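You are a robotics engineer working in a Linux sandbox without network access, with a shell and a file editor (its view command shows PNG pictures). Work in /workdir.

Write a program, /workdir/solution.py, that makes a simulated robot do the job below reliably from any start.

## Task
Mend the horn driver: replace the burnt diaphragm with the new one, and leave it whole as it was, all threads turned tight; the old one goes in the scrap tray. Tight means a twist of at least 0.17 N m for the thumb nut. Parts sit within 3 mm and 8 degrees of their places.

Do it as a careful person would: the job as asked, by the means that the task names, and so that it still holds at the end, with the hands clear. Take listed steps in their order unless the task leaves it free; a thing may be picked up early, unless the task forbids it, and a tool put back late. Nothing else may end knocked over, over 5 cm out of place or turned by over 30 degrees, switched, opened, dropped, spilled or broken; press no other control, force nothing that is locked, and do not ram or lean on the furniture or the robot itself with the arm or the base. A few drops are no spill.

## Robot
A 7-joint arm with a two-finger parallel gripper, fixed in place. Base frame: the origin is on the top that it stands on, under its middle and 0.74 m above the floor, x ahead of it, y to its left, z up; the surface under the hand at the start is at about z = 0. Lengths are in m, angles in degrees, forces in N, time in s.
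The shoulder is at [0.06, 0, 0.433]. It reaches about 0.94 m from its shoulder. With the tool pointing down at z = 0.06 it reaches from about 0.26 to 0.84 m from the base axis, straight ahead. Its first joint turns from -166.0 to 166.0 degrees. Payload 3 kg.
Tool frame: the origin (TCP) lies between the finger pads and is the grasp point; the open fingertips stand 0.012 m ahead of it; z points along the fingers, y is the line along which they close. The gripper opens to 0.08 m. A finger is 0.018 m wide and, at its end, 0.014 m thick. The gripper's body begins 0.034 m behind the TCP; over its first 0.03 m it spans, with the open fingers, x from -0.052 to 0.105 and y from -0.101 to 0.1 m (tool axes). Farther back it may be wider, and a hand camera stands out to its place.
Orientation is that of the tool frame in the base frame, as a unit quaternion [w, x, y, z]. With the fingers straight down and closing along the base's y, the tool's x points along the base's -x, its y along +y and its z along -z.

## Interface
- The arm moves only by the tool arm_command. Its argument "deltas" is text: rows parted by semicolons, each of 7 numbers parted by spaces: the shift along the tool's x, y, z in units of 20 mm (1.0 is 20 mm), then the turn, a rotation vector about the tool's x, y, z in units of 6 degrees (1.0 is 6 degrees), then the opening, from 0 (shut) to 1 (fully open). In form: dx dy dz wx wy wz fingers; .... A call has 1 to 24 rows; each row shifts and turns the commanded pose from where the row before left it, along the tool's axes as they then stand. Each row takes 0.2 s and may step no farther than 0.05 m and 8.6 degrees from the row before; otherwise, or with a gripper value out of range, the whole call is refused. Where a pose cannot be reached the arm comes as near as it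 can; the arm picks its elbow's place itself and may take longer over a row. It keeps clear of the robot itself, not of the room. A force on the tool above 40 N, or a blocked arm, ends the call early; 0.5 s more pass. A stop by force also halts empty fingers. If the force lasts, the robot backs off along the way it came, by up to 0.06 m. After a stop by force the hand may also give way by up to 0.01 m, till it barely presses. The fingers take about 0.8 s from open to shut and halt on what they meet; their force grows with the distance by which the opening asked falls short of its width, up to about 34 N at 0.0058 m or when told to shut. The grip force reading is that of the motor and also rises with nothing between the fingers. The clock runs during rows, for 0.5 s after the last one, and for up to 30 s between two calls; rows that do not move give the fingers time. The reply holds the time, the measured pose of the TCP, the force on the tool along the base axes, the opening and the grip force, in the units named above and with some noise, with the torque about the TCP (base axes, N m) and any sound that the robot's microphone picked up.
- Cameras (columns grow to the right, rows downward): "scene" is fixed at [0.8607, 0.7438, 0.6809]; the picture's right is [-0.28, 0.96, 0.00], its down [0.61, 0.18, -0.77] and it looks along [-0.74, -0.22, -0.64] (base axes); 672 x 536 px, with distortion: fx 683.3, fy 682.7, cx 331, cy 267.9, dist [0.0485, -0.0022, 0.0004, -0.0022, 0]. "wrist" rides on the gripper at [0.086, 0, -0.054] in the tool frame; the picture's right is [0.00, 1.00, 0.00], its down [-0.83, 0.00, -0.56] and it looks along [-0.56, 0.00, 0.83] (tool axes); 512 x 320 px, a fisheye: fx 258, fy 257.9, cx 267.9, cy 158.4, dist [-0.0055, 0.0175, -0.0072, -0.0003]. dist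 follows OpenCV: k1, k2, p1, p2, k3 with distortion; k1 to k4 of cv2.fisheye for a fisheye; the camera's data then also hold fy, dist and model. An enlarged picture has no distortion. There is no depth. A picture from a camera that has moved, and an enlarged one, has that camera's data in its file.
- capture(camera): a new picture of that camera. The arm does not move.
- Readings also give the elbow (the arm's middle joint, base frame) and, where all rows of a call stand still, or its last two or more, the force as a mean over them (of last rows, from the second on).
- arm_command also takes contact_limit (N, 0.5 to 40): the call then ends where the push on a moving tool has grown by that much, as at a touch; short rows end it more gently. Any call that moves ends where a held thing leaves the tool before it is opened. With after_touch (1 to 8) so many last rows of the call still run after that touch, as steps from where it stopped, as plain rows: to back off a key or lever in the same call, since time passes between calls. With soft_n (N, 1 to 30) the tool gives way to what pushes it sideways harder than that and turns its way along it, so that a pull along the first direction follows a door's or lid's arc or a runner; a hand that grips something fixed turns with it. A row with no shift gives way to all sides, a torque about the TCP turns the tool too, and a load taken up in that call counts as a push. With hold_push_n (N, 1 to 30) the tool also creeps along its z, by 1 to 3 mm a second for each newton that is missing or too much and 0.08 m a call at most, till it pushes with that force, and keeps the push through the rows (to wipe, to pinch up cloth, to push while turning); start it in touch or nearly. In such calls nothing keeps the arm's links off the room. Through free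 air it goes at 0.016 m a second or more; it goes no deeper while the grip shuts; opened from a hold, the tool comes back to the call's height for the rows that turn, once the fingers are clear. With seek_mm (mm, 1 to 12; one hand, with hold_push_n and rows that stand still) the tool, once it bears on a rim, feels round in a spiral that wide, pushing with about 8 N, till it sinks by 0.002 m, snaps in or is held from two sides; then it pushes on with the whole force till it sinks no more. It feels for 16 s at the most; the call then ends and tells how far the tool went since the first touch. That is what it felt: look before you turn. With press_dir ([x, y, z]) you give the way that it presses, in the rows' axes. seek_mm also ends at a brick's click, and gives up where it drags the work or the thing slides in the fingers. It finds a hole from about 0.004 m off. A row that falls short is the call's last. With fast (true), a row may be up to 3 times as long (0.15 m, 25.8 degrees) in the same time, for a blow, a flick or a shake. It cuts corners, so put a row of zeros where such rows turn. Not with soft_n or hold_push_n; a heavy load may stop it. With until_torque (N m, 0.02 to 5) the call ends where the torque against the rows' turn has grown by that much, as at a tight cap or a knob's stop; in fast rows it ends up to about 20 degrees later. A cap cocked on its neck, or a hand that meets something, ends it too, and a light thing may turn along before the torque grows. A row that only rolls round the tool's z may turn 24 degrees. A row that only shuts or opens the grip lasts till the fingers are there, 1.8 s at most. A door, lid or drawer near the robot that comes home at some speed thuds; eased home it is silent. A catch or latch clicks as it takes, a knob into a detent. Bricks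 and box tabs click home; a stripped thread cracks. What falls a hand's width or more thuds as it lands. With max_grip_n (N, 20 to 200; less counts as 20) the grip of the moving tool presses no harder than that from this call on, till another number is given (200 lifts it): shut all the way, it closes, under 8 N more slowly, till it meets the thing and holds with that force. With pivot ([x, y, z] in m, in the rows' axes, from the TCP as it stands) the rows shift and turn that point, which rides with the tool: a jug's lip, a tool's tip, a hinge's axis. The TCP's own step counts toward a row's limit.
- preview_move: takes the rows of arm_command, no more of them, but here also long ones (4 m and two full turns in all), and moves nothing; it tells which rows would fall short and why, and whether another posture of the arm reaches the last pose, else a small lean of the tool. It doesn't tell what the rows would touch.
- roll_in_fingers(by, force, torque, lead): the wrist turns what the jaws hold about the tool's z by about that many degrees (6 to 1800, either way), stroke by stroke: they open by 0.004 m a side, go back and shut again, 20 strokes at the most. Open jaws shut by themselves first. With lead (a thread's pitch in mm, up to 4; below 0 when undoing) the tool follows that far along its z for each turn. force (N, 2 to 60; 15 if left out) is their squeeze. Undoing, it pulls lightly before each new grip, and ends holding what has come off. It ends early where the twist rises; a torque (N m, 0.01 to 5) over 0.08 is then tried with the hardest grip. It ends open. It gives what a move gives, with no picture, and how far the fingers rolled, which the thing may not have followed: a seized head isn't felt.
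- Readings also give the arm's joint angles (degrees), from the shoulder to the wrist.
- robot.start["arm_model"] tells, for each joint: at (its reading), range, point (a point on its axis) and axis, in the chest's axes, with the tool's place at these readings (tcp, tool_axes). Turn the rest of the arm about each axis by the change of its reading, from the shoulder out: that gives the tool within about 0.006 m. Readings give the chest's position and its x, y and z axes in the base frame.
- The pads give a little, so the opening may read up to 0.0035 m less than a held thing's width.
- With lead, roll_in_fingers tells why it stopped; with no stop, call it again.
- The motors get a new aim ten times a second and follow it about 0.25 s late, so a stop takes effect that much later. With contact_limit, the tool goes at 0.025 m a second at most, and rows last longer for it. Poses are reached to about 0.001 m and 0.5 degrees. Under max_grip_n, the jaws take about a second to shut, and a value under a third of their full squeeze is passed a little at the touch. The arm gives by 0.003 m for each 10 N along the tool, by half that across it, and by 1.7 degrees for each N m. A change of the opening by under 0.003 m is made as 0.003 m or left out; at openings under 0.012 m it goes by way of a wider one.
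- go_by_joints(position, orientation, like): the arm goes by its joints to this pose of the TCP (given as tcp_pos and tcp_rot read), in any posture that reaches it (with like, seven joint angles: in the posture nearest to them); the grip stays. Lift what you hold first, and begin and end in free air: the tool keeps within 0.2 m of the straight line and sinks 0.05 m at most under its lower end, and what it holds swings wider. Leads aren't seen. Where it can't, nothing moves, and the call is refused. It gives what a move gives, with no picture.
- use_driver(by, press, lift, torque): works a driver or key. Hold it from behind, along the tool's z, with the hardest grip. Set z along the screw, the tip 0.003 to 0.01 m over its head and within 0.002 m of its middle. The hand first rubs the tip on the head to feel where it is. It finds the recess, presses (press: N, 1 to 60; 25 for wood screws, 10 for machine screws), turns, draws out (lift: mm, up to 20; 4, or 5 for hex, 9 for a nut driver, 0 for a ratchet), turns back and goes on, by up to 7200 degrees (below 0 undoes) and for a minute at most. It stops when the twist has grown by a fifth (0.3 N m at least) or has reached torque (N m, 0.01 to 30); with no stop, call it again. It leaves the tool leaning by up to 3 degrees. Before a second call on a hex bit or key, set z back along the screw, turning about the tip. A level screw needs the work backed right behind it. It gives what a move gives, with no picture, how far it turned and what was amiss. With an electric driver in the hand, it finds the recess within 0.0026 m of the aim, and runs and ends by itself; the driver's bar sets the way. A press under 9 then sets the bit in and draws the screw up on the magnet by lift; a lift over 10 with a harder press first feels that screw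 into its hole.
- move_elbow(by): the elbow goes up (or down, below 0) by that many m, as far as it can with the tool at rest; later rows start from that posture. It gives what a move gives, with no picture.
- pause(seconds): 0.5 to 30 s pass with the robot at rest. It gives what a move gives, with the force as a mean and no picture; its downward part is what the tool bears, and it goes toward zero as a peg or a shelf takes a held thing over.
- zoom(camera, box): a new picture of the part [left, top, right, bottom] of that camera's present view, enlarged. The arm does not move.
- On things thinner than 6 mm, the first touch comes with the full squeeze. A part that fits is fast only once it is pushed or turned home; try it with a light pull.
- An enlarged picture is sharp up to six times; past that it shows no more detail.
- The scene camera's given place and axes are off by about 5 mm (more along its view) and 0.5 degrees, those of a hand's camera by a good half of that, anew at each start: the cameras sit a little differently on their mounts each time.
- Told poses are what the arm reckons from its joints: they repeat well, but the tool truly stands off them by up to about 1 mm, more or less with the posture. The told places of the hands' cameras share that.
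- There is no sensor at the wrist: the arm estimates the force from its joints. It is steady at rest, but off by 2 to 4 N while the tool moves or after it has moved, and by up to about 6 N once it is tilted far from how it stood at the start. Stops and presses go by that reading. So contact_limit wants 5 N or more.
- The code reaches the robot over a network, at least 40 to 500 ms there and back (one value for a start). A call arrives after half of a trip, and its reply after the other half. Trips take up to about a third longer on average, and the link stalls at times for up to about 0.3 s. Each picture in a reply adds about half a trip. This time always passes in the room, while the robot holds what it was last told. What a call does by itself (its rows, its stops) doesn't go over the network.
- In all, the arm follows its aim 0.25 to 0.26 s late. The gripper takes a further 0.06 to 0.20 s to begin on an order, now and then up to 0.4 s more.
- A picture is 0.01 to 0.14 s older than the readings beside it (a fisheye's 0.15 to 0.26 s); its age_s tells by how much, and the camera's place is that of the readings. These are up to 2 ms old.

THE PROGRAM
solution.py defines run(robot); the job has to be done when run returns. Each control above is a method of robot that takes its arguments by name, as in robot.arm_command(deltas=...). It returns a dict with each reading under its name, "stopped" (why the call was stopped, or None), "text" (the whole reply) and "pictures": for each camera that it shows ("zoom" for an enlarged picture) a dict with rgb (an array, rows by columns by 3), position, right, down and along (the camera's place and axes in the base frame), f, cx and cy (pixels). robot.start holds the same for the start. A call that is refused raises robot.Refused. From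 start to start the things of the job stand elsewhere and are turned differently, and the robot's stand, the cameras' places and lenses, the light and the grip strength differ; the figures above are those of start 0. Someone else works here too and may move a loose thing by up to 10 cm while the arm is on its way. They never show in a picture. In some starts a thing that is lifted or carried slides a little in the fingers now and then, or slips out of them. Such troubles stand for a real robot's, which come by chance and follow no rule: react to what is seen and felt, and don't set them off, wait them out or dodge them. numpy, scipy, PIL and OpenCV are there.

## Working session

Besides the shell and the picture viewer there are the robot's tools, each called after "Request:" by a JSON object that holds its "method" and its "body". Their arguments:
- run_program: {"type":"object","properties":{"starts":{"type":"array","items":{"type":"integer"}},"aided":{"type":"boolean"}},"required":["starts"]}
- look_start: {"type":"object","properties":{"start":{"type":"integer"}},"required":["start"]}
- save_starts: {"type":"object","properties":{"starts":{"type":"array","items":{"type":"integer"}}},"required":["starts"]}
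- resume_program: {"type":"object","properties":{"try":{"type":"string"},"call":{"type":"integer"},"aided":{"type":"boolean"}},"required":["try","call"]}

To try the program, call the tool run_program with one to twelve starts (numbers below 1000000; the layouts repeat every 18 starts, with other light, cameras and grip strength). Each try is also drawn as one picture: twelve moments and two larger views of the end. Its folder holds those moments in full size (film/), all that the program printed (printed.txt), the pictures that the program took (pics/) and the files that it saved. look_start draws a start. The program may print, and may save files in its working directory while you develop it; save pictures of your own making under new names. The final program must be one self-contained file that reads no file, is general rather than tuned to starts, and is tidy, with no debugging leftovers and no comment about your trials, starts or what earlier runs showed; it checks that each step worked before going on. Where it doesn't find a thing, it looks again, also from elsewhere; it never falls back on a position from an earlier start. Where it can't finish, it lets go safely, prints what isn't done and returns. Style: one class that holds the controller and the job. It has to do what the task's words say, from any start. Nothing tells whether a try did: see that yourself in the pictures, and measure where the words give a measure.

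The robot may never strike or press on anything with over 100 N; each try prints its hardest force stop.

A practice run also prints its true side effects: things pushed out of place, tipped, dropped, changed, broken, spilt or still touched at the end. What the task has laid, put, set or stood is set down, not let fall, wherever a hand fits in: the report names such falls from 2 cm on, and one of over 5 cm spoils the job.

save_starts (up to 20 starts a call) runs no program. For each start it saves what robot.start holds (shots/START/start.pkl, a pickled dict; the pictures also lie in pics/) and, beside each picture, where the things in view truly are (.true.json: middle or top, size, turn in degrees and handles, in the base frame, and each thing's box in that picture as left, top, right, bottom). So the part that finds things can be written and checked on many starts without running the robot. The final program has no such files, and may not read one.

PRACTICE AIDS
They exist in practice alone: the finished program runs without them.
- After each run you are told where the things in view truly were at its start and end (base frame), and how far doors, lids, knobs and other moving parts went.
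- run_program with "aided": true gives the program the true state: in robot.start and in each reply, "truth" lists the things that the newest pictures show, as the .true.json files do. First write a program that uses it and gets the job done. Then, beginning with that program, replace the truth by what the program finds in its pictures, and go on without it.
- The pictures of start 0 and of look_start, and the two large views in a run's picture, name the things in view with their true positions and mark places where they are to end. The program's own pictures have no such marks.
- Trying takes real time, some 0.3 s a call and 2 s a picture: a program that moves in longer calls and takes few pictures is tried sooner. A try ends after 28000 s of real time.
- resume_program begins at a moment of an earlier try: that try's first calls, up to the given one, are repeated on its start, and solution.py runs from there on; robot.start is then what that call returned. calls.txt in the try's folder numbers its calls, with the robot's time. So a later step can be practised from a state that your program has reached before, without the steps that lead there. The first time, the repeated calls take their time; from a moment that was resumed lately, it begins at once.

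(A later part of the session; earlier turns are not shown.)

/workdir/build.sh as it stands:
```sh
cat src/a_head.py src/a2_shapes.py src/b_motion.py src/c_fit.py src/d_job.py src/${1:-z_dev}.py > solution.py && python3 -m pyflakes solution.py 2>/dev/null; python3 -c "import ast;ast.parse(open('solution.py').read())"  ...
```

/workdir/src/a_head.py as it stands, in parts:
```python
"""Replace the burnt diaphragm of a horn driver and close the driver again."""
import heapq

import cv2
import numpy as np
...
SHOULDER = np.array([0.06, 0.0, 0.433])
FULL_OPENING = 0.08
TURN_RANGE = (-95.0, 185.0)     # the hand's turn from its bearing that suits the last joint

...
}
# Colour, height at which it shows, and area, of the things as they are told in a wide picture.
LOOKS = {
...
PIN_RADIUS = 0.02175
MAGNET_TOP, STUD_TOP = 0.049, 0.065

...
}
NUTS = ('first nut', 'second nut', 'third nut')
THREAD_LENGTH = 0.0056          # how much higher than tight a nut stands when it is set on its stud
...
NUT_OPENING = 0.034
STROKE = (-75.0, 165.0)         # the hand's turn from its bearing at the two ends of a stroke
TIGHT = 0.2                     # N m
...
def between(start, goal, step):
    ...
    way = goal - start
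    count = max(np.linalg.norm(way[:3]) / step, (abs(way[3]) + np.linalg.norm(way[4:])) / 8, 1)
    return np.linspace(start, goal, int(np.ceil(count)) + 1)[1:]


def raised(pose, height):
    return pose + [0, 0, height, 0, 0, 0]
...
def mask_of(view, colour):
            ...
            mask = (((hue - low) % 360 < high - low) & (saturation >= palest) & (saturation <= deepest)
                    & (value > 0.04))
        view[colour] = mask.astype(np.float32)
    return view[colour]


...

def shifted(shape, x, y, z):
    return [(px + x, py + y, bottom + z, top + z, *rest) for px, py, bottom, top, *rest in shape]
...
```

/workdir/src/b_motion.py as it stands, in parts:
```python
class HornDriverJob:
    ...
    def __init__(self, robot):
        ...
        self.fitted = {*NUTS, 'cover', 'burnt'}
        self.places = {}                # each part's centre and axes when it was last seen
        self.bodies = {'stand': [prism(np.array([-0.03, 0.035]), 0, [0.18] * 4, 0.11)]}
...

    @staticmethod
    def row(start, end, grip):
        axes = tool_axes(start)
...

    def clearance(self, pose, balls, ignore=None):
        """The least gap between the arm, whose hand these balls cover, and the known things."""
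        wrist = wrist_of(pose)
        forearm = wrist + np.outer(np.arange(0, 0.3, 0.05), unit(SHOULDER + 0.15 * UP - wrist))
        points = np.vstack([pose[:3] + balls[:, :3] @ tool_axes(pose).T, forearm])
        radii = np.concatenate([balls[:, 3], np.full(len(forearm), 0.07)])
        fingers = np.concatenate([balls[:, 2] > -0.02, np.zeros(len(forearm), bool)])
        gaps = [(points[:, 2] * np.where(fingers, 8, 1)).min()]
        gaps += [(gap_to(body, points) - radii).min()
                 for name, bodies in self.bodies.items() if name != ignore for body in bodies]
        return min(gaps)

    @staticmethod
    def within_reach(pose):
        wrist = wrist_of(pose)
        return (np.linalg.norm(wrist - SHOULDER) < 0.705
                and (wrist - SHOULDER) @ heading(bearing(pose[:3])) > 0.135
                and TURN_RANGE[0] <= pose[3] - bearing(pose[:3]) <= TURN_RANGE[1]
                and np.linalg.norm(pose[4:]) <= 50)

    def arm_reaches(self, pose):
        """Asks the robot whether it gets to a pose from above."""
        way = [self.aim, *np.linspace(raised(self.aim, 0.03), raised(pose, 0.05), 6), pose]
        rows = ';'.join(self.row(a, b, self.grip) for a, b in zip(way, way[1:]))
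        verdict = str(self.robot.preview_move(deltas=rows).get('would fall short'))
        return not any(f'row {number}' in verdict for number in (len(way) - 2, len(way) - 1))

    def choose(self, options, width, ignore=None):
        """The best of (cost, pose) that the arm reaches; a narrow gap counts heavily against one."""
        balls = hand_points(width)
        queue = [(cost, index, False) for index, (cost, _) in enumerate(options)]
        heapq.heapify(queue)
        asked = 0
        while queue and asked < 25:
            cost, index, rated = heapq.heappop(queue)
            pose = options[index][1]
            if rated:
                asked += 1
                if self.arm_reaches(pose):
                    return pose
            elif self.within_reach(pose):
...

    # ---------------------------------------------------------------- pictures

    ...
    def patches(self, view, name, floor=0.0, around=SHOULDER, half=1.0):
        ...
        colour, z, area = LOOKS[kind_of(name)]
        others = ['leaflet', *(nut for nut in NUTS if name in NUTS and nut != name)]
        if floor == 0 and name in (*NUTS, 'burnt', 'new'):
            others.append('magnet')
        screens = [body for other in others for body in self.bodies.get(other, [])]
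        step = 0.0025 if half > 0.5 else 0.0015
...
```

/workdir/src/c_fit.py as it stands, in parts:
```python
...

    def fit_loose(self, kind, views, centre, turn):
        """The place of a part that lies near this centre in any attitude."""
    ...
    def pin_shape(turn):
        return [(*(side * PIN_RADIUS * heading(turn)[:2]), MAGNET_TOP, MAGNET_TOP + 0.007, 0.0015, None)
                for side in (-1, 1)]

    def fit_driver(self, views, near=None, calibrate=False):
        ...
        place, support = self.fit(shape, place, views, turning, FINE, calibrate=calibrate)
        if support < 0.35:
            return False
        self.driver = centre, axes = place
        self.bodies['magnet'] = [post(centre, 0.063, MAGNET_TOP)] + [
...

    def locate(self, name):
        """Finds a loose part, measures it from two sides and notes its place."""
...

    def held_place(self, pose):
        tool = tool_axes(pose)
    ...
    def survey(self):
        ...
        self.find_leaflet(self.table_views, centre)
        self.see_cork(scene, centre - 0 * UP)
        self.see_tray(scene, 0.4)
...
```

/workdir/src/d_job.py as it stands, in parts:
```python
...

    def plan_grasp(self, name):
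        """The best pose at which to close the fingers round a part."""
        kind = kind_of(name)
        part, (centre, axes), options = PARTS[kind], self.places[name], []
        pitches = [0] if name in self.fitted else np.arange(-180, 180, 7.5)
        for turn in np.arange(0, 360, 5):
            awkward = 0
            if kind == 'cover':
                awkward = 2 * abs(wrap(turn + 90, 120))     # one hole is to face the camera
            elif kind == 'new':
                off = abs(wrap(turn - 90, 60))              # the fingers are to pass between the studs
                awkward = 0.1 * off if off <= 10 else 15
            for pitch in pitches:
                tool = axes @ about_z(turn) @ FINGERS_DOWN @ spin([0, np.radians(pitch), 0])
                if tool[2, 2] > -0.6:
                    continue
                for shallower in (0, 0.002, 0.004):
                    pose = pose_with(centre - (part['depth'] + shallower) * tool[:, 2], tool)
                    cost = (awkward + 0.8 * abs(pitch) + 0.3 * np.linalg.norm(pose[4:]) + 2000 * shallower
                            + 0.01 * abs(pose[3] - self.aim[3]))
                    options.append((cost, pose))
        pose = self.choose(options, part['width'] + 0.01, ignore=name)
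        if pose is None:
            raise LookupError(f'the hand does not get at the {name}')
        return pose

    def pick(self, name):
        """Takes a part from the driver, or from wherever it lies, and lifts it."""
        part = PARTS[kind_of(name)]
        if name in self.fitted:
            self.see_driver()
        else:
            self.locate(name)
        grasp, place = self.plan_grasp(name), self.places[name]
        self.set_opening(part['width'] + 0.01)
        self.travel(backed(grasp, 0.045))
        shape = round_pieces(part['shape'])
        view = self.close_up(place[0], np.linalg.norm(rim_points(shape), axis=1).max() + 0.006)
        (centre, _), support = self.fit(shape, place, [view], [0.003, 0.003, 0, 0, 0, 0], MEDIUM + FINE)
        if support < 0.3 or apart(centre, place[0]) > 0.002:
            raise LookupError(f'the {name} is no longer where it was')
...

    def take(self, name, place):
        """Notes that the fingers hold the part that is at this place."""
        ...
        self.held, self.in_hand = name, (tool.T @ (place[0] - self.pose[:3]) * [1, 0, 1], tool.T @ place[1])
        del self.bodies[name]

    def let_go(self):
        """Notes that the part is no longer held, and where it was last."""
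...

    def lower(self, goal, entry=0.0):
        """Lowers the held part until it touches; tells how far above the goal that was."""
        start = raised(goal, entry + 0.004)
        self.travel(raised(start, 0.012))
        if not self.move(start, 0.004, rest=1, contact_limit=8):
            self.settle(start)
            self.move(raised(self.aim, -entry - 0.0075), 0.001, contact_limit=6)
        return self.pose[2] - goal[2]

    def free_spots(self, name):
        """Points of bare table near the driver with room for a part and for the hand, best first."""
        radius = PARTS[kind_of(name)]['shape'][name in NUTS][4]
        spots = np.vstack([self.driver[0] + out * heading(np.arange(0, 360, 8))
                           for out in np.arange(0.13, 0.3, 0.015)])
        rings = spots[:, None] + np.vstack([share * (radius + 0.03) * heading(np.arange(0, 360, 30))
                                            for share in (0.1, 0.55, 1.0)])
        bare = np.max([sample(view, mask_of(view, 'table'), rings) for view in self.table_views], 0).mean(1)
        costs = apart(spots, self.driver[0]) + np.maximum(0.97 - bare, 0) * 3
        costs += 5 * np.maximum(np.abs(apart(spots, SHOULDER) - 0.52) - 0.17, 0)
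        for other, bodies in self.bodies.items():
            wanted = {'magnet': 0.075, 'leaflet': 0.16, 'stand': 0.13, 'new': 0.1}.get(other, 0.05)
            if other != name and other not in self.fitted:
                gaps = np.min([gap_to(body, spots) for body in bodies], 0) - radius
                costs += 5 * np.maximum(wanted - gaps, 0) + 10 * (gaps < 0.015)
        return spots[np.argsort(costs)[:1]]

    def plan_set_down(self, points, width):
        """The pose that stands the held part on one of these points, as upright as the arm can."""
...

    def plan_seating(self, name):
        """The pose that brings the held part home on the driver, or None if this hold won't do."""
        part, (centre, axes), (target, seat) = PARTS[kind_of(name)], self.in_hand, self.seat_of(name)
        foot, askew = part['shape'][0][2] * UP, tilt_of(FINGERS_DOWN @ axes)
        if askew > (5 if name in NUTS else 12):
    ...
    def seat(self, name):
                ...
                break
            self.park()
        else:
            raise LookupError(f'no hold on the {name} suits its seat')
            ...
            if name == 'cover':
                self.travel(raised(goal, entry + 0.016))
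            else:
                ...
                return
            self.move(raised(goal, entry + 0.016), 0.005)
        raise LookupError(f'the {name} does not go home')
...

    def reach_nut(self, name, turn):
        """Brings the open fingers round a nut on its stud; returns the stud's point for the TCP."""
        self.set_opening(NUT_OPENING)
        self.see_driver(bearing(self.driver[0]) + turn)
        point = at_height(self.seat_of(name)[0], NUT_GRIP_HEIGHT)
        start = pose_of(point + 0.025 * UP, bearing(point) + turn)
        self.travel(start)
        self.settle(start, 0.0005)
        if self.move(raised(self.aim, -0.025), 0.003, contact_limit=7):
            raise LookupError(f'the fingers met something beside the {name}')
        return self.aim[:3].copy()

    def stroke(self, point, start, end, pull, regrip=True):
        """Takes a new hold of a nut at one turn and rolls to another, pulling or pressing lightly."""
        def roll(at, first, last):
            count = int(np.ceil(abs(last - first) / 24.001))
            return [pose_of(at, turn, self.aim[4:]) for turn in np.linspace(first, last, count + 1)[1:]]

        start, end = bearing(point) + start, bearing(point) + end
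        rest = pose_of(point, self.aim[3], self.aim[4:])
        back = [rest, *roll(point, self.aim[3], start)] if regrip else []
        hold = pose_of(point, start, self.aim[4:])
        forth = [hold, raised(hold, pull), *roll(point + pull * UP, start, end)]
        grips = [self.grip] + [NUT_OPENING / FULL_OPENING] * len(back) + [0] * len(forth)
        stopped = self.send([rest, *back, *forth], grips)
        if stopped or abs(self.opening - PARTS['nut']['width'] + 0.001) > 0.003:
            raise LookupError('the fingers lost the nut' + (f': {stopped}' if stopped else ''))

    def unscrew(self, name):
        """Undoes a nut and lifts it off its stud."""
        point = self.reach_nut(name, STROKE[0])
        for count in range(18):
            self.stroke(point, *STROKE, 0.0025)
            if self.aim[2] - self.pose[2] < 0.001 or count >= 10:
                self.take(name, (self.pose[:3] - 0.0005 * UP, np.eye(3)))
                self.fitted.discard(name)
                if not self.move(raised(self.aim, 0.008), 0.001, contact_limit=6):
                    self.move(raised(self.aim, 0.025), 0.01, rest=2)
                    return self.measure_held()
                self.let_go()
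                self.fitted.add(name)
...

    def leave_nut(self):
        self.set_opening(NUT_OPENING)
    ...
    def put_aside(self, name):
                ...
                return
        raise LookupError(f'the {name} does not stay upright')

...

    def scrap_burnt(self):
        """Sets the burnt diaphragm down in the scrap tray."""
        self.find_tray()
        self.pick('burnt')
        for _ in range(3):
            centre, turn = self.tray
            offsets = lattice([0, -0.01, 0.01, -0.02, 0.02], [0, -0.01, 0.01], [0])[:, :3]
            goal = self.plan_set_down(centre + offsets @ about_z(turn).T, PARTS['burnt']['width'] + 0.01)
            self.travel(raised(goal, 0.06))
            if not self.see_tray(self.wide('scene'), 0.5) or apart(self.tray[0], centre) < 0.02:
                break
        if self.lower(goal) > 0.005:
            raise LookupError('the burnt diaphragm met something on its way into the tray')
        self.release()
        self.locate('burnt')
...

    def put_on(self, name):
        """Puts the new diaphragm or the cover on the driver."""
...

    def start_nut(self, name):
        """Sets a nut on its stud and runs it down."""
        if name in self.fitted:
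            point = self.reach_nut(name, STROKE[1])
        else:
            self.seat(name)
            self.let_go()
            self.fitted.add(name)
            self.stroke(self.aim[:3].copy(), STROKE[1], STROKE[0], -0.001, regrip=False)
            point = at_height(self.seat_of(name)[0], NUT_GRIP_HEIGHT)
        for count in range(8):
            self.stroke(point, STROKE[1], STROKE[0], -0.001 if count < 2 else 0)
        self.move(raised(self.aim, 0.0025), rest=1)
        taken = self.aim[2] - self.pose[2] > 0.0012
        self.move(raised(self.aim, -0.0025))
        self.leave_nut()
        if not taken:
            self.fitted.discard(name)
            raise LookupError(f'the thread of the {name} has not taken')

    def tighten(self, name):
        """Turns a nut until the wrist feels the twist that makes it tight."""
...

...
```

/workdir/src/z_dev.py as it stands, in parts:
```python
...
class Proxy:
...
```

View /workdir/v/b.png

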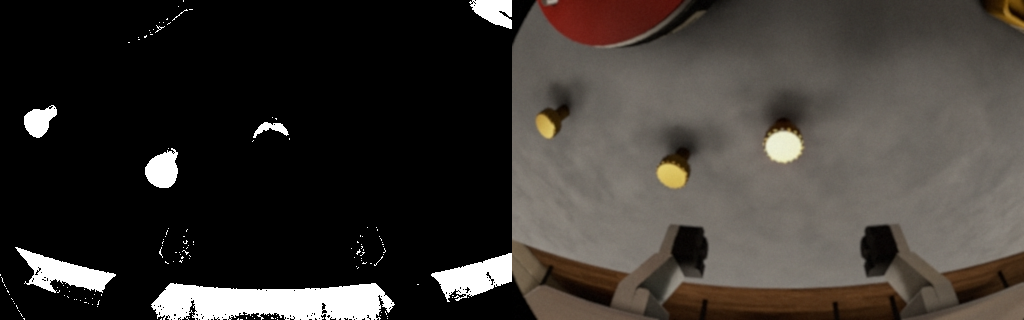

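```bash
cd /workdir && cp -r src src_v1 && python3 - <<'E'
import re
def sub(f,a,b,n=1):
    s=open(f).read(); assert s.count(a)>=1,(f,a); assert n==0 or s.count(a)==n,(f,a,s.count(a)); open(f,'w').write(s.replace(a,b))
def cut(f,a,b,new):
    s=open(f).read(); i=s.index(a); j=s.index(b,i) if b else len(s); open(f,'w').write(s[:i]+new+s[j:])
A='src/a_head.py';B='src/b_motion.py';C='src/c_fit.py';D='src/d_job.py'
sub(A,"import heapq\n","import heapq\nimport re\n")
sub(A,"FULL_OPENING = 0.08\n","FOLDED, STRETCHED = 0.235, 0.705    # the least and the most from the shoulder to the wrist\nFULL_OPENING = 0.08\n")
cut(A,"MAGNET_TOP, STUD_TOP","NUTS = (",'''MAGNET_TOP, PIN_TOP, STUD_TOP = 0.0523, 0.0595, 0.0652


def diaphragm(colour):
    shape = [(0, 0, -0.0055, 0.0055, 0.02595, colour), (0, 0, 0.0055, 0.0055, 0.0172, None)]
    shape += [(x, 0, 0.0055, 0.0055, 0.0018, None) for x in (-PIN_RADIUS, PIN_RADIUS)]
    return dict(shape=shape, size=0.027, foot=0.0085, width=0.052, depth=0.008,
                seat=0.0577, entry=0.007, period=180)


# size: of a ball round the origin that holds the part; foot: the origin's height on the table;
# width: in the jaws; depth: of the origin ahead of the TCP; seat: the origin's height when it is
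# home on the driver; entry: how far it slides down its pins or studs; period: of its symmetry.
PARTS = {
    'nut': dict(shape=[(0, 0, -0.0255, -0.0055, 0.006, 'brass'), (0, 0, -0.0055, 0.0045, 0.0125, 'brass'),
                       (0, 0, 0.0055, 0.0055, 0.0115, None)],
                size=0.026, foot=0.0255, width=0.025, depth=0.0005, seat=0.0827, entry=0.003, period=None),
    'cover': dict(shape=[(0, 0, -0.013, -0.0083, 0.058, 'red'), (0, 0, -0.0083, 0.0078, 0.030, None),
                         *[(x, y, -0.0083, -0.0083, 0.0035, None) for x, y in STUDS]],
                  size=0.06, foot=0.013, width=0.060, depth=0.0065, seat=0.0653, entry=0.013, period=120),
    'new': diaphragm('blue'),
    'burnt': diaphragm('brown'),
}
''')
sub(A,'''def raised(pose, height):''','''def round_the_arm(start, goal):
    """Poses on a way that swings round the arm's column and bends out where the arm can't fold."""
    ends = [np.r_[apart(pose, SHOULDER), bearing(pose[:3]), pose[2:]] for pose in (start, goal)]
    poses = [start]
    for out, way, *rest in np.linspace(*ends, len(between(start, goal, 0.03)) + 1)[1:]:
        pose = np.r_[(SHOULDER + out * heading(way))[:2], rest]
        while np.linalg.norm(wrist_of(pose) - SHOULDER) < FOLDED - 0.001:
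            pose[:3] += 0.002 * heading(way)
        poses += list(between(poses[-1], pose, 0.045))
    return poses[1:]


def raised(pose, height):''')
sub(A,"    count = max(np.linalg.norm(way[:3]) / step, (abs(way[3]) + np.linalg.norm(way[4:])) / 8, 1)\n    return np.linspace(start, goal, int(np.ceil(count)) + 1)[1:]",
      "    count = max(np.linalg.norm(way[:3]) / step, (abs(way[3]) + np.linalg.norm(way[4:])) / 8, 1)\n    return np.linspace(start, goal, int(np.ceil(count - 1e-6)) + 1)[1:]")
sub(A,"""                    & (value > 0.04))
""","""                    & (value > 0.04))
            if colour == 'brass':
                mask |= view['rgb'].min(2) > GLARE
""")
sub(A,"# Colour, height at which","GLARE = 195                     # polished brass may mirror a lamp and look all but white\n# Colour, height at which")
sub(A,'''def shifted(shape''','''def part_of(name):
    return PARTS[kind_of(name)]


def shifted(shape''')
for f in (B,C,D):
    s=open(f).read(); s=re.sub(r"PARTS\[kind_of\(([\w.]+(?:\(\))?)\)\]",r"part_of(\1)",s); open(f,'w').write(s)

cut(B,"    def clearance(","    # ---------------------------------------------------------------- pictures",'''    def clearance(self, pose, balls, ignore=None):
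        """The least gap between the arm, whose hand these balls cover, and the known things."""
        hand, wrist = pose[:3] + balls[:, :3] @ tool_axes(pose).T, wrist_of(pose)
        forearm = wrist + np.outer(np.arange(0, 0.3, 0.05), unit(SHOULDER + 0.2 * UP - wrist))
        points, radii = np.vstack([hand, forearm]), np.r_[balls[:, 3], [0.07] * len(forearm)]
        gaps = [(hand[:, 2] * np.where(balls[:, 2] > -0.02, 8, 1)).min(),    # fingers may go low
                (apart(hand, SHOULDER) - balls[:, 3]).min() - 0.08]
        gaps += [(gap_to(body, points) - radii).min()
                 for name, bodies in self.bodies.items() if name != ignore for body in bodies]
        return min(gaps)

    @staticmethod
    def within_reach(pose):
        wrist, way = wrist_of(pose) - SHOULDER, bearing(pose[:3])
        return (FOLDED < np.linalg.norm(wrist) < STRETCHED and wrist @ heading(way) > 0.12 and abs(way) < 150
                and TURN_RANGE[0] <= pose[3] - way <= TURN_RANGE[1] and np.linalg.norm(pose[4:]) <= 55)

    def arm_reaches(self, pose):
        """Asks the robot whether it gets to a pose."""
        way = [self.aim, *round_the_arm(self.aim, pose)[:-1:4], pose]
        rows = ';'.join(self.row(a, b, self.grip) for a, b in zip(way, way[1:]))
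        verdict = str(self.robot.preview_move(deltas=rows).get('would fall short'))
        return str(len(way) - 1) not in re.findall(r'\\d+', verdict.split('(')[0])

    def choose(self, options, width, ignore=None):
        """The best of (cost, pose) that the arm reaches; a narrow gap counts heavily against one."""
        balls = hand_points(width)
        queue = [(cost, index, False) for index, (cost, _) in enumerate(options)]
        heapq.heapify(queue)
        asked = 0
        while queue and asked < 40:
            cost, index, rated = heapq.heappop(queue)
            pose = options[index][1]
            if rated:
                asked += 1
                if self.arm_reaches(pose):
                    return pose
            elif self.within_reach(pose):
                gap = self.clearance(pose, balls, ignore)
                if gap > 0.001:
                    heapq.heappush(queue, (cost + 50 * max(1 - gap / 0.015, 0) ** 2, index, True))
        return None

    def keep_elbow_up(self):
        """Raises the elbow when it has swung aside, where it would come near the things around."""
        sideways = heading(bearing(wrist_of(self.pose)) + 90)
        if abs((self.reply['elbow'] - SHOULDER) @ sideways) > 0.06:
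            self.read(self.robot.move_elbow(by=0.3))

    def free_way(self, goal):
        """The lowest way to a pose that clears everything."""
        start, balls = self.aim, hand_points(max(self.opening, self.grip * FULL_OPENING))
        if self.held:
            centre, axes = self.in_hand
            load = centre + rim_points(part_of(self.held)['shape']) @ axes.T
            balls = np.vstack([balls, np.column_stack([load, np.zeros(len(load))])])
        needed = min(0.012, min(self.clearance(end, balls) for end in (start, goal)) - 0.002)
        for height in np.arange(max(start[2], goal[2]), 0.42, 0.02):
            lifted = pose_of(at_height(start, height), start[3], start[4:])
            over = pose_of(at_height(goal, height), goal[3], goal[4:])
            swing = bearing(goal[:3]) - bearing(start[:3])
            turned_first = pose_of(lifted[:3], goal[3] - swing, start[4:])
            turned_last = pose_of(over[:3], start[3] + swing, goal[4:])
            for detour in ([], [turned_first], [turned_last]):
                corners, way = [start, lifted, *detour, over, goal], [start]
                for a, b in zip(corners, corners[1:]):
                    for pose in [] if np.allclose(a, b) else round_the_arm(a, b):
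                        way += list(between(way[-1], pose, 0.045))
                if all(self.clearance(pose, balls) >= needed for pose in way[1:]):
                    return way[1:] + [goal] * 2
        raise LookupError('there is no free way for the arm')

    def travel(self, goal):
        """Goes to a pose in free air."""
        way = self.free_way(goal)
        self.keep_elbow_up()
        stopped = self.send(way, [self.grip] * len(way))
        if stopped:
            raise LookupError('the arm was stopped on its way: ' + stopped)
        self.keep_elbow_up()
        if np.linalg.norm(goal[:3] - self.pose[:3]) > 0.008 or np.abs(goal - self.pose)[3:].max() > 4:
            raise LookupError('the arm fell short of its goal')

    def approach(self, goal):
        """Goes the last stretch to a pose with care and corrects the aim until it is there."""
        if self.move(goal, 0.005, rest=1, contact_limit=8):
            return False
        for _ in range(4):
            miss = goal - self.pose
            if apart(goal, self.pose) < 0.0004 and np.abs(miss[3:]).max() < 0.35:
                break
            self.move(self.aim + miss * 0.8, rest=1)
        return True

''')
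sub(B,"""        others = ['leaflet', *(nut for nut in NUTS if name in NUTS and nut != name)]
        if floor == 0 and name in (*NUTS, 'burnt', 'new'):
            others.append('magnet')
""","""        others = ['leaflet', *(nut for nut in NUTS if name in NUTS and nut in self.fitted)]
        if floor == 0 and name in (*NUTS, 'burnt', 'new'):
            others.append('magnet')
""")

cut(C,"    def fit_loose(","    @staticmethod\n    def pin_shape",'''    def best_fit(self, shape, starts, views, freedom, frame=np.eye(3)):
        """Fits a shape's round pieces from several starts, with and without the help of colour."""
        shape, fits = round_pieces(shape), []
        for start in starts:
            for place in (start, self.fit(shape, start, views, freedom, COARSE, True, frame)[0]):
                fits.append(self.fit(shape, place, views, freedom, MEDIUM + FINE, frame=frame))
        return sorted(fits, key=lambda fit: -fit[1])

    def fit_loose(self, name, views, centre, turn):
        """The place of a part that lies near this centre in any attitude."""
        shape, period = part_of(name)['shape'], part_of(name)['period']
        if name in NUTS:
            leans = [UPRIGHT, (180, 0), *(heading(np.arange(0, 360, 30))[:, :2] * 80)]
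            starts = [(centre + 0.007 * leaning(lean)[:, 2], leaning(lean)) for lean in leans]
        else:
            leans = [UPRIGHT, *(heading(np.arange(0, 360, 45))[:, :2] * 22)]
            starts = [(centre, leaning(lean)) for lean in leans]
        freedom = [0.01, 0.01, 0.01, 0.3, 0.3, 0.3]
        for (centre, axes), support in self.best_fit(shape, starts, views, freedom):
            if (centre + rim_points(shape) @ axes.T)[:, 2].min() > -0.004:
                axes = leaning(lean_of(axes[:, 2])) @ about_z(turn)
                if not period:
                    return (centre, axes), support
                turns = np.arange(-period / 2, period / 2, 1.0)
                axes = axes @ about_z(self.turned_to_fit(shape, (centre, axes), views, turns))
                return self.fit(shape, (centre, axes), views, freedom, FINE)
        return starts[0], 0.0

    def driver_shape(self):
        """What shows of the driver with the parts that are on it now."""
        if 'cover' in self.fitted:
            shape = shifted(round_pieces(PARTS['cover']['shape']), 0, 0, PARTS['cover']['seat'])
            floor = shape[0][3]
        else:
            floor = MAGNET_TOP
            shape = [(0, 0, floor, floor, 0.060, None)]
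            for kind in self.fitted:
                shape += shifted(round_pieces(PARTS[kind]['shape']), 0, 0, PARTS[kind]['seat'])
            if not self.fitted:
                shape += [(0, 0, floor, floor, 0.0133, 'red'), (0, 0, floor, floor, 0.0159, None)]
                shape += self.pin_shape(self.pins)
        for nut, (x, y) in zip(NUTS, STUDS):
            if nut in self.fitted:
                head = [(*piece[:5], None) for piece in PARTS['nut']['shape'][1:]]
                shape += shifted(head, x, y, PARTS['nut']['seat'])
            else:
                shape += [(x, y, floor, STUD_TOP - 0.0014, 0.0029, None),
                          (x, y, STUD_TOP, STUD_TOP, 0.0021, None)]
        return shape

''')
sub(C,"MAGNET_TOP, MAGNET_TOP + 0.007, 0.0015, None)\n                for side in (-1, 1)]","MAGNET_TOP, PIN_TOP, 0.0012, None)\n                for side in (-1, 1)]")
sub(C,"        if support < 0.35:\n            return False\n        self.driver","        if support < 0.45:\n            return False\n        self.driver")
cut(C,"    def locate(","    def held_place",'''    def close_up_of(self, name, place):
        return self.close_up(place[0], part_of(name)['size'] + 0.008)

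    def shows_at(self, name, place):
        """Whether a part lies at about this place, in the hand camera's sight; notes it if so."""
        shape, views = part_of(name)['shape'], [self.close_up_of(name, place)]
        place, _ = self.best_fit(shape, [place], views, [0.005, 0.005, 0, 0, 0, 0])[0]
        if part_of(name)['period']:
            place = place[0], place[1] @ about_z(self.turned_to_fit(shape, place, views, np.arange(-12, 13)))
        place, support = self.fit(shape, place, views, [0.003, 0.003, 0, 0, 0, 0.03], FINE)
        if support > 0.55:
            self.note(name, place)
        return support > 0.55

    def locate(self, name):
        """Finds a loose part, measures it from two sides and notes its place."""
        last, axes = self.places.get(name, (None, np.eye(3)))
        on_driver = PARTS['cover']['seat'] - 0.008 if 'cover' in self.fitted else MAGNET_TOP
        for near in self.sightings(name, last):
            over_driver = apart(near, self.driver[0]) < 0.09
            if not self.hover(at_height(near, 0.06 if over_driver else 0.015), 0.1):
                continue
            if near is last and name in self.stood and self.shows_at(name, self.places[name]):
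                return
            view = self.wide('wrist')
            self.see_cork(view, near)
            found = self.patches(view, name, 0, near, 0.2)
            found += [(score + 0.5, centre, turn) for score, centre, turn in
                      self.patches(view, name, on_driver, near, 0.2) if apart(centre, self.driver[0]) < 0.065]
            for _, centre, _ in sorted(found, key=lambda patch: 3 * apart(patch[1], near) - patch[0])[:2]:
                if apart(centre, near) > 0.02 and not self.hover(centre, 0.1):
                    continue
                radius = part_of(name)['size'] + 0.014
                near, views = centre, [self.close_up(centre, radius)]
                self.hover(centre, 0.1, unlike=self.aim[3])
                views.append(self.close_up(centre, radius))
                place, support = self.fit_loose(name, views, centre, angle_of(axes[:, 0]))
                if support > 0.5:
                    self.see_cork(self.wide('wrist'), centre)
                    self.swap_nuts(name, place)
                    self.note(name, place)
                    self.stood.discard(name)
                    return
        raise LookupError(f'the {name} is not to be seen')

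    def swap_nuts(self, name, place):
        """The nuts are alike: when the one found is another, that one takes over the lost one's part."""
        for other in set(NUTS) - self.fitted - {name} if name in NUTS else ():
            if apart(self.places[other][0], place[0]) < 0.012:
                self.note(other, self.places[name])
                self.stood.discard(other)

    def measure_held(self):
        """Measures how the part sits in the fingers, between which it can only slide and swivel."""
        part, tool = part_of(self.held), tool_axes(self.pose)
        shape, (centre, axes) = part['shape'], self.held_place(self.pose)
        views = [self.close_up_of(self.held, (centre, axes))]
        freedom = [0.004, 0.0004, 0.004, 0.006, 0.1, 0.006]
        for pitches, least in (((0, -2.5, 2.5), 0.65), ((0, -8, 8, -16, 16, -28, 28), 0.45)):
            starts = [(centre, spin(np.radians(pitch) * tool[:, 1]) @ axes) for pitch in pitches]
            place, support = self.best_fit(shape, starts, views, freedom, tool)[0]
            if support > least:
                break
        else:
            raise LookupError(f'the {self.held} does not show well in the fingers')
        if part['period']:
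            turn = self.turned_to_fit(shape, place, views, np.arange(-25, 25, 0.5))
            place, freedom[5] = (place[0], place[1] @ about_z(turn)), 0.03
            place, _ = self.fit(shape, place, views, freedom, FINE, frame=tool)
        self.in_hand = tool.T @ (place[0] - self.pose[:3]), tool.T @ place[1]

''')
sub(C,"centre - 0 * UP","centre")
sub(B,"        self.places = {}  ","        self.stood = set()              # the parts that were seen to stand upright on the table\n        self.places = {}  ")

cut(D,"    def plan_grasp(","    def take(",'''    def plan_grasp(self, name):
        """The best pose at which to close the fingers round a part."""
        part, (centre, axes), options = part_of(name), self.places[name], []
        pitches = [0] if name in self.fitted else np.arange(-180, 180, 5)
        holds = [(0, 0), (0, 0.002), (0, 0.004)]            # off the pads' middle: aside and ahead
        if name in NUTS and tilt_of(axes) > 20:
            holds += [(-0.003, 0.006), (0.003, 0.006), (-0.005, 0.008), (0.005, 0.008)]
        for turn in np.arange(0, 360, 5):
            awkward = 0
            if name == 'cover':
                awkward = 2 * abs(wrap(turn + 90, 120))     # one hole is to face the camera
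            elif name == 'new':
                off = abs(wrap(turn - 90, 60))              # the fingers are to pass between the studs
                awkward = 0.1 * off if off <= 10 else 15
            for pitch in pitches:
                tool = axes @ about_z(turn) @ FINGERS_DOWN @ spin([0, np.radians(pitch), 0])
                if tool[2, 2] > -0.6:
                    continue
                for aside, ahead in holds:
                    pose = pose_with(centre - tool @ [aside, 0, part['depth'] + ahead], tool)
                    cost = (awkward + abs(pitch) + 0.3 * np.linalg.norm(pose[4:]) + 1500 * ahead
                            + 0.01 * abs(pose[3] - self.aim[3]))
                    options.append((cost, pose))
        pose = self.choose(options, part['width'] + 0.01, ignore=name)
        if pose is None:
            raise LookupError(f'the hand does not get at the {name}')
        return pose

    def pick(self, name):
        """Takes a part from the driver, or from wherever it lies, and lifts it."""
        part = part_of(name)
        if name in self.fitted:
            self.see_driver()
        else:
            self.locate(name)
        grasp, place = self.plan_grasp(name), self.places[name]
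        self.set_opening(part['width'] + 0.01)
        self.travel(backed(grasp, 0.045))
        (centre, _), support = self.fit(round_pieces(part['shape']), place, [self.close_up_of(name, place)],
                                        [0.003, 0.003, 0, 0, 0, 0], MEDIUM + FINE)
        if support < 0.4 or apart(centre, place[0]) > 0.002:
            raise LookupError(f'the {name} is no longer where it was')
        if not self.approach(backed(grasp, 0.022)) or self.move(backed(self.aim, -0.022), 0.003, contact_limit=7):
            raise LookupError(f'the fingers met something beside the {name}')
        self.set_opening(0)
        if abs(self.opening - part['width'] + 0.001) > 0.003:
            raise LookupError(f'the fingers did not close on the {name}')
        self.take(name, place)
        was_fitted = name in self.fitted
        self.fitted.discard(name)
        if self.move(raised(self.aim, 0.02), 0.002, contact_limit=12):
            self.let_go()
            self.fitted |= {name} if was_fitted else set()
            raise LookupError(f'the {name} does not come free')
        self.move(raised(self.aim, 0.008), rest=2)
        self.measure_held()

''')
sub(D,"        del self.bodies[name]\n","        del self.bodies[name]\n        self.stood.discard(name)\n")
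cut(D,"    def lower(","    def plan_set_down",'''    def lower(self, goal, entry=0.0):
        """Lowers the held part until it touches; tells how far above the goal that was."""
        start = raised(goal, entry + 0.004)
        self.travel(raised(goal, 0.035))
        if self.approach(start):
            self.move(raised(self.aim, -entry - 0.0075), 0.001, contact_limit=6)
        return self.pose[2] - goal[2]

    def free_spot(self, name):
        """A point of bare table near the driver with room for a part and for the hand."""
        radius = max(piece[4] for piece in part_of(name)['shape'])
        spots = np.vstack([self.driver[0] + out * heading(np.arange(0, 360, 8))
                           for out in np.arange(0.13, 0.3, 0.015)])
        rings = spots[:, None] + np.vstack([share * (radius + 0.03) * heading(np.arange(0, 360, 30))
                                            for share in (0.1, 0.55, 1.0)])
        bare = np.max([sample(view, mask_of(view, 'table'), rings) for view in self.table_views], 0).mean(1)
        costs = apart(spots, self.driver[0]) + np.maximum(0.97 - bare, 0) * 3
        costs += 5 * np.maximum(np.abs(apart(spots, SHOULDER) - 0.52) - 0.17, 0)
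        askew = tilt_of(FINGERS_DOWN @ self.in_hand[1]) > 20
        for other, bodies in self.bodies.items():
            wanted = {'magnet': 0.075, 'leaflet': 0.16, 'stand': 0.13, 'new': 0.1}.get(other, 0.05)
            if other not in self.fitted:
                gaps = np.min([gap_to(body, spots) for body in bodies], 0) - radius
                costs += 5 * np.maximum(wanted + 0.04 * askew - gaps, 0) + 10 * (gaps < 0.015)
        return spots[costs.argmin()]

''')
cut(D,"    def plan_set_down(","    def plan_seating",'''    def plan_set_down(self, name, points):
        """The pose that stands the held part on one of these points, as upright as the arm can."""
        part, (centre, axes), options = part_of(name), self.in_hand, []
        rims = centre + np.vstack([rim_points(part['shape']), -part['foot'] * UP]) @ axes.T
        own_lean = lean_of(FINGERS_DOWN @ axes[:, 2])
        leans = [UPRIGHT] + [heading(way)[:2] * lean for lean in range(8, 50, 8) for way in range(0, 360, 30)]
        for turn in bearing(points[0]) + np.arange(TURN_RANGE[0] + 5, TURN_RANGE[1], 10):
            righting = -about_z(turn)[:2, :2] @ own_lean
            for lean in [righting, *np.outer(np.arange(20, 56, 2.5), unit(righting)), *leans]:
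                tool = tool_axes(pose_of(points[0], turn, lean))
                cost = tilt_of(tool @ axes) + 0.02 * abs(turn - self.aim[3])
                over = at_height(-tool @ centre, -(rims @ tool[2]).min())
                options += [(cost + 200 * apart(point, points[0]), pose_of(point + over, turn, lean))
                            for point in points]
        pose = self.choose(options, part['width'] + 0.01)
        if pose is None:
            raise LookupError(f'there is no way to set the {name} down')
        return pose

    def set_down(self, points):
        """Stands the held part on one of these points; tells whether it stays upright there."""
        name = self.held
        goal = self.plan_set_down(name, points)
        above = self.lower(goal)
        if above > 0.008:
            self.bodies[f'obstacle {len(self.bodies)}'] = [post(self.held_place(goal)[0], 0.03, above)]
            raise LookupError(f'the {name} met something on its way down')
        self.release()
        centre, axes = self.places[name]
        upright = at_height(centre, points[0][2] + part_of(name)['foot']), about_z(angle_of(axes[:, 0]))
        if self.shows_at(name, upright):
            self.stood.add(name)
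        return name in self.stood

    def park(self):
        return self.set_down([self.free_spot(self.held)])

''')
sub(D,"foot, askew = part['shape'][0][2] * UP,","foot, askew = -part['foot'] * UP,")
sub(D,"                self.travel(raised(goal, entry + 0.016))","                self.travel(raised(goal, 0.035))")
sub(D,"            self.move(raised(goal, entry + 0.016), 0.005)","            self.move(raised(goal, 0.035), 0.005)")
cut(D,"    def reach_nut(","    def leave_nut",'''    def reach_nut(self, name, turn):
        """Brings the open fingers round a nut on its stud; returns the stud's point for the TCP."""
        self.set_opening(NUT_OPENING)
        self.see_driver(bearing(self.driver[0]) + turn)
        point = at_height(self.seat_of(name)[0], NUT_GRIP_HEIGHT)
        grasp = pose_of(point, bearing(point) + turn)
        self.travel(raised(grasp, 0.035))
        if not self.approach(raised(grasp, 0.022)) or self.move(raised(self.aim, -0.022), 0.003, contact_limit=7):
            raise LookupError(f'the fingers met something beside the {name}')
        return self.aim[:3].copy()

    def rolled(self, point, first, last):
        """Poses that only roll the hand, between two turns from its bearing."""
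        turns = np.linspace(first, last, int(np.ceil(abs(last - first) / 24.001)) + 1)[1:]
        return [pose_of(point, bearing(point) + turn, self.aim[4:]) for turn in turns]

    def regrip(self, point, turn):
        """Takes a new hold of a nut on its stud, with the hand at this turn."""
        rest = pose_of(point, self.aim[3], self.aim[4:])
        back = [rest, *self.rolled(point, self.aim[3] - bearing(point), turn)]
        stopped = self.send([rest, *back, back[-1]], [self.grip, *[NUT_OPENING / FULL_OPENING] * len(back), 0])
        if stopped or abs(self.opening - PARTS['nut']['width'] + 0.001) > 0.003:
            raise LookupError('the fingers did not close on the nut')

    def stroke(self, first, last, pull):
        """Rolls the gripped nut while pulling or pressing lightly; tells whether it has come to a stop."""
        start = raised(self.aim, pull)
        poses = [start, *self.rolled(start[:3], first, last)]
        stopped = self.send(poses, [0] * len(poses), **({'until_torque': TIGHT} if last < first else {}))
        if stopped and 'torque' not in stopped:
            raise LookupError('the turn of the nut was stopped: ' + stopped)
        return bool(stopped)

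    def unscrew(self, name):
        """Undoes a nut and lifts it off its stud."""
        point = self.reach_nut(name, STROKE[0])
        for count in range(18):
            self.regrip(point, STROKE[0])
            self.stroke(*STROKE, 0.0025)
            if self.aim[2] - self.pose[2] < 0.001 or count >= 9:
                self.take(name, (self.pose[:3] - 0.0005 * UP, np.eye(3)))
                self.fitted.discard(name)
                if not self.move(raised(self.aim, 0.008), 0.001, contact_limit=6):
                    self.move(raised(self.aim, 0.025), 0.01, rest=2)
                    return self.measure_held()
                self.let_go()
                self.fitted.add(name)
        raise LookupError(f'the {name} does not come off')

''')
cut(D,"            self.park()\n            centre, axes = self.places[name]","        raise LookupError(f'the {name} does not stay upright')","            if self.park():\n                return\n")
cut(D,"    def scrap_burnt(","    def put_on",'''    def scrap_burnt(self):
        """Sets the burnt diaphragm down in the scrap tray."""
        self.find_tray()
        self.pick('burnt')
        centre, turn = self.tray
        offsets = lattice([0, -0.01, 0.01, -0.02, 0.02], [0, -0.01, 0.01], [0])[:, :3]
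        if not self.set_down(centre + offsets @ about_z(turn).T):
            self.locate('burnt')
        self.find_tray()
        inside = np.abs(about_z(self.tray[1]).T @ (self.places['burnt'][0] - self.tray[0]))
        if (inside > [TRAY[0] - 0.018, TRAY[1] - 0.018, 0.02]).any():
            raise LookupError('the burnt diaphragm is not in the tray')

''')
cut(D,"    def start_nut(","    def recover",'''    def start_nut(self, name):
        """Sets a nut on its stud and runs it down."""
        if name in self.fitted:
            point = self.reach_nut(name, STROKE[1])
        else:
            self.seat(name)
            self.let_go()
            self.fitted.add(name)
            self.stroke(STROKE[1], STROKE[0], -0.001)
            point = at_height(self.seat_of(name)[0], NUT_GRIP_HEIGHT)
        for count in range(14):
            self.regrip(point, STROKE[1])
            if self.stroke(STROKE[1], STROKE[0], -0.001 if count < 2 else 0) and count > 5:
                return self.leave_nut()
        self.leave_nut()
        self.fitted.discard(name)
        raise LookupError(f'the thread of the {name} has not taken')

    def tighten(self, name):
        """Turns a nut until the wrist feels the twist that makes it tight."""
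        point = self.reach_nut(name, STROKE[1])
        for _ in range(4):
            self.read(self.robot.roll_in_fingers(by=400, force=20, torque=TIGHT, lead=1.0))
            self.aim = self.pose.copy()
            if 'torque' in str(self.reply['stopped']):
                return self.leave_nut()
            self.set_opening(NUT_OPENING)
            self.move(pose_of(point, self.aim[3]))
        raise LookupError(f'the {name} does not get tight')

''')
Z='src/z_dev.py'
sub(Z,"    def fit_loose(s, kind, views, centre, turn):\n        p, sup = super().fit_loose(kind, views, centre, turn);","    def best_fit(s, shape, *a, **k):\n        r = super().best_fit(shape, *a, **k); s.sup = r[0][1]; s.lastfit = (s.lastfit[0], r[0][0], *s.lastfit[2:]); return r\n    def fit_loose(s, name, views, centre, turn):\n        kind = kind_of(name); p, sup = super().fit_loose(name, views, centre, turn);")
sub(Z,"        super().stroke(*a, **k); open('log.txt', 'a').write('(%.1f %.0f %.2f)' % ((s.aim[2] - s.pose[2]) * 1000, s.reply['force'][2], s.reply['wrist_torque'][2]))","        r = super().stroke(*a, **k); open('log.txt', 'a').write('(%.1f %.0f %.2f%s)' % ((s.aim[2] - s.pose[2]) * 1000, s.reply['force'][2], s.reply['wrist_torque'][2], '!' * r)); return r")
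sub(Z,"            if rep.get('stopped'): print(","""            if 'joint angles' in rep: open('joints.txt', 'a').write('%d %s %s %s %s %s\\n' % (s.n, k, rep['joint angles'], rep['tcp_pos'], rep.get('elbow'), rep.get('force')))
            if k == 'move_elbow': print('   elbow', s.j, '->', rep['joint angles'], rep.get('stopped'))
            s.j = rep.get('joint angles', getattr(s, 'j', None)) if 'joint angles' in rep or 'j' in s.__dict__ else None
            for key in rep:
                if 'sound' in key or 'heard' in key: print('   sound', s.n, rep[key])
            if rep.get('stopped') and 'as much as was' not in rep['stopped']: print(""")
sub(Z,"s.t = 0; s.file = None","s.t = 0; s.j = None")
sub(Z,"s.j = rep.get('joint angles', getattr(s, 'j', None)) if 'joint angles' in rep or 'j' in s.__dict__ else None","s.j = rep.get('joint angles', s.j)")
E
sh build.sh; grep -n "settle\|free_spots\|kind_of(name)\]" src/*.py | grep -v "^src/t_" ; grep -rh -i "sound\|thud\|click" runs/0*/printed.txt | sort | uniq -c | head
```

```text
1419 solution.py
src/a_head.py:283:    return PARTS[kind_of(name)]
src/b_motion.py:215:        colour, z, area = LOOKS[kind_of(name)]
src/z_dev.py:64:        p = super().plan_grasp(name); s.say('grasp', name, s.rel(p), 'gap %.1f' % (1000 * s.clearance(p, hand_points(PARTS[kind_of(name)]['width'] + 0.01), name))); return p
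```

```bash
cd /workdir && cat > ed.py <<'E'
def sub(f,a,b,n=1):
    s=open(f).read(); assert s.count(a)>=1,(f,a); assert n==0 or s.count(a)==n,(f,a,s.count(a)); open(f,'w').write(s.replace(a,b))
def cut(f,a,b,new):
    s=open(f).read(); i=s.index(a); j=s.index(b,i) if b else len(s); open(f,'w').write(s[:i]+new+s[j:])
A='src/a_head.py';B='src/b_motion.py';C='src/c_fit.py';D='src/d_job.py';Z='src/z_dev.py'
E
python3 - <<'E'
from ed import *
cut(D,"    def rolled(","    def unscrew",'''    @staticmethod
    def rolled(start, turn):
        """A pose, followed by those that roll the hand from it to this turn from its bearing."""
        last = bearing(start[:3]) + turn
        turns = np.linspace(start[3], last, int(np.ceil(abs(last - start[3]) / 23.9)) + 1)
        return [pose_of(start[:3], turn, start[4:]) for turn in turns]

    def regrip(self, point, turn):
        """Takes a new hold of a nut on its stud, with the hand at this turn."""
        back = self.rolled(pose_of(point, self.aim[3], self.aim[4:]), turn)
        grips = [self.grip, *[NUT_OPENING / FULL_OPENING] * len(back), 0]
        if self.send([back[0], *back, back[-1]], grips) or not self.grips('nut'):
            raise LookupError('the fingers did not close on the nut')

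    def stroke(self, turn, pull):
        """Rolls the gripped nut while pulling or pressing lightly; tells whether it came to a stop."""
        poses = self.rolled(raised(self.aim, pull), turn)
        closing = poses[-1][3] < self.aim[3]
        stopped = self.send(poses, [0] * len(poses), **({'until_torque': TIGHT} if closing else {}))
        if stopped and 'torque' not in stopped:
            raise LookupError('the turn of the nut was stopped: ' + stopped)
        return bool(stopped)

''')
sub(D,"self.stroke(*STROKE, 0.0025)","self.stroke(STROKE[1], 0.0025)")
sub(D,"self.stroke(STROKE[1], STROKE[0], -0.001)","self.stroke(STROKE[0], -0.001)")
cut(D,"            if self.stroke(STROKE[1], STROKE[0], -0.001 if","    def tighten",'''            if self.stroke(STROKE[0], -0.001 if count < 2 else 0) and count > 5:
                return self.leave_nut()
        self.move(raised(self.aim, 0.003), rest=1)
        taken = self.aim[2] - self.pose[2] > 0.0015
        self.move(raised(self.aim, -0.003))
        self.leave_nut()
        if not taken:
            self.fitted.discard(name)
            raise LookupError(f'the thread of the {name} has not taken')

''')
sub(D,"        if abs(self.opening - part['width'] + 0.001) > 0.003:\n","        if not self.grips(name):\n")
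sub(D,"        was_fitted = name in self.fitted\n","")
sub(D,"            self.fitted |= {name} if was_fitted else set()\n","            if apart(place[0], self.seat_of(name)[0]) < 0.003:\n                self.fitted.add(name)\n")
sub(D,"    def take(",'''    def grips(self, name):
        """Whether the shut fingers stand as far apart as this part is wide; the pads give a little."""
        return abs(self.opening + 0.001 - part_of(name)['width']) < 0.003

    def take(''')
sub(A,"STROKE = (-75.0, 165.0) ","STROKE = (-73.0, 163.0) ")
E
sh build.sh
```

```text
1428 solution.py
```

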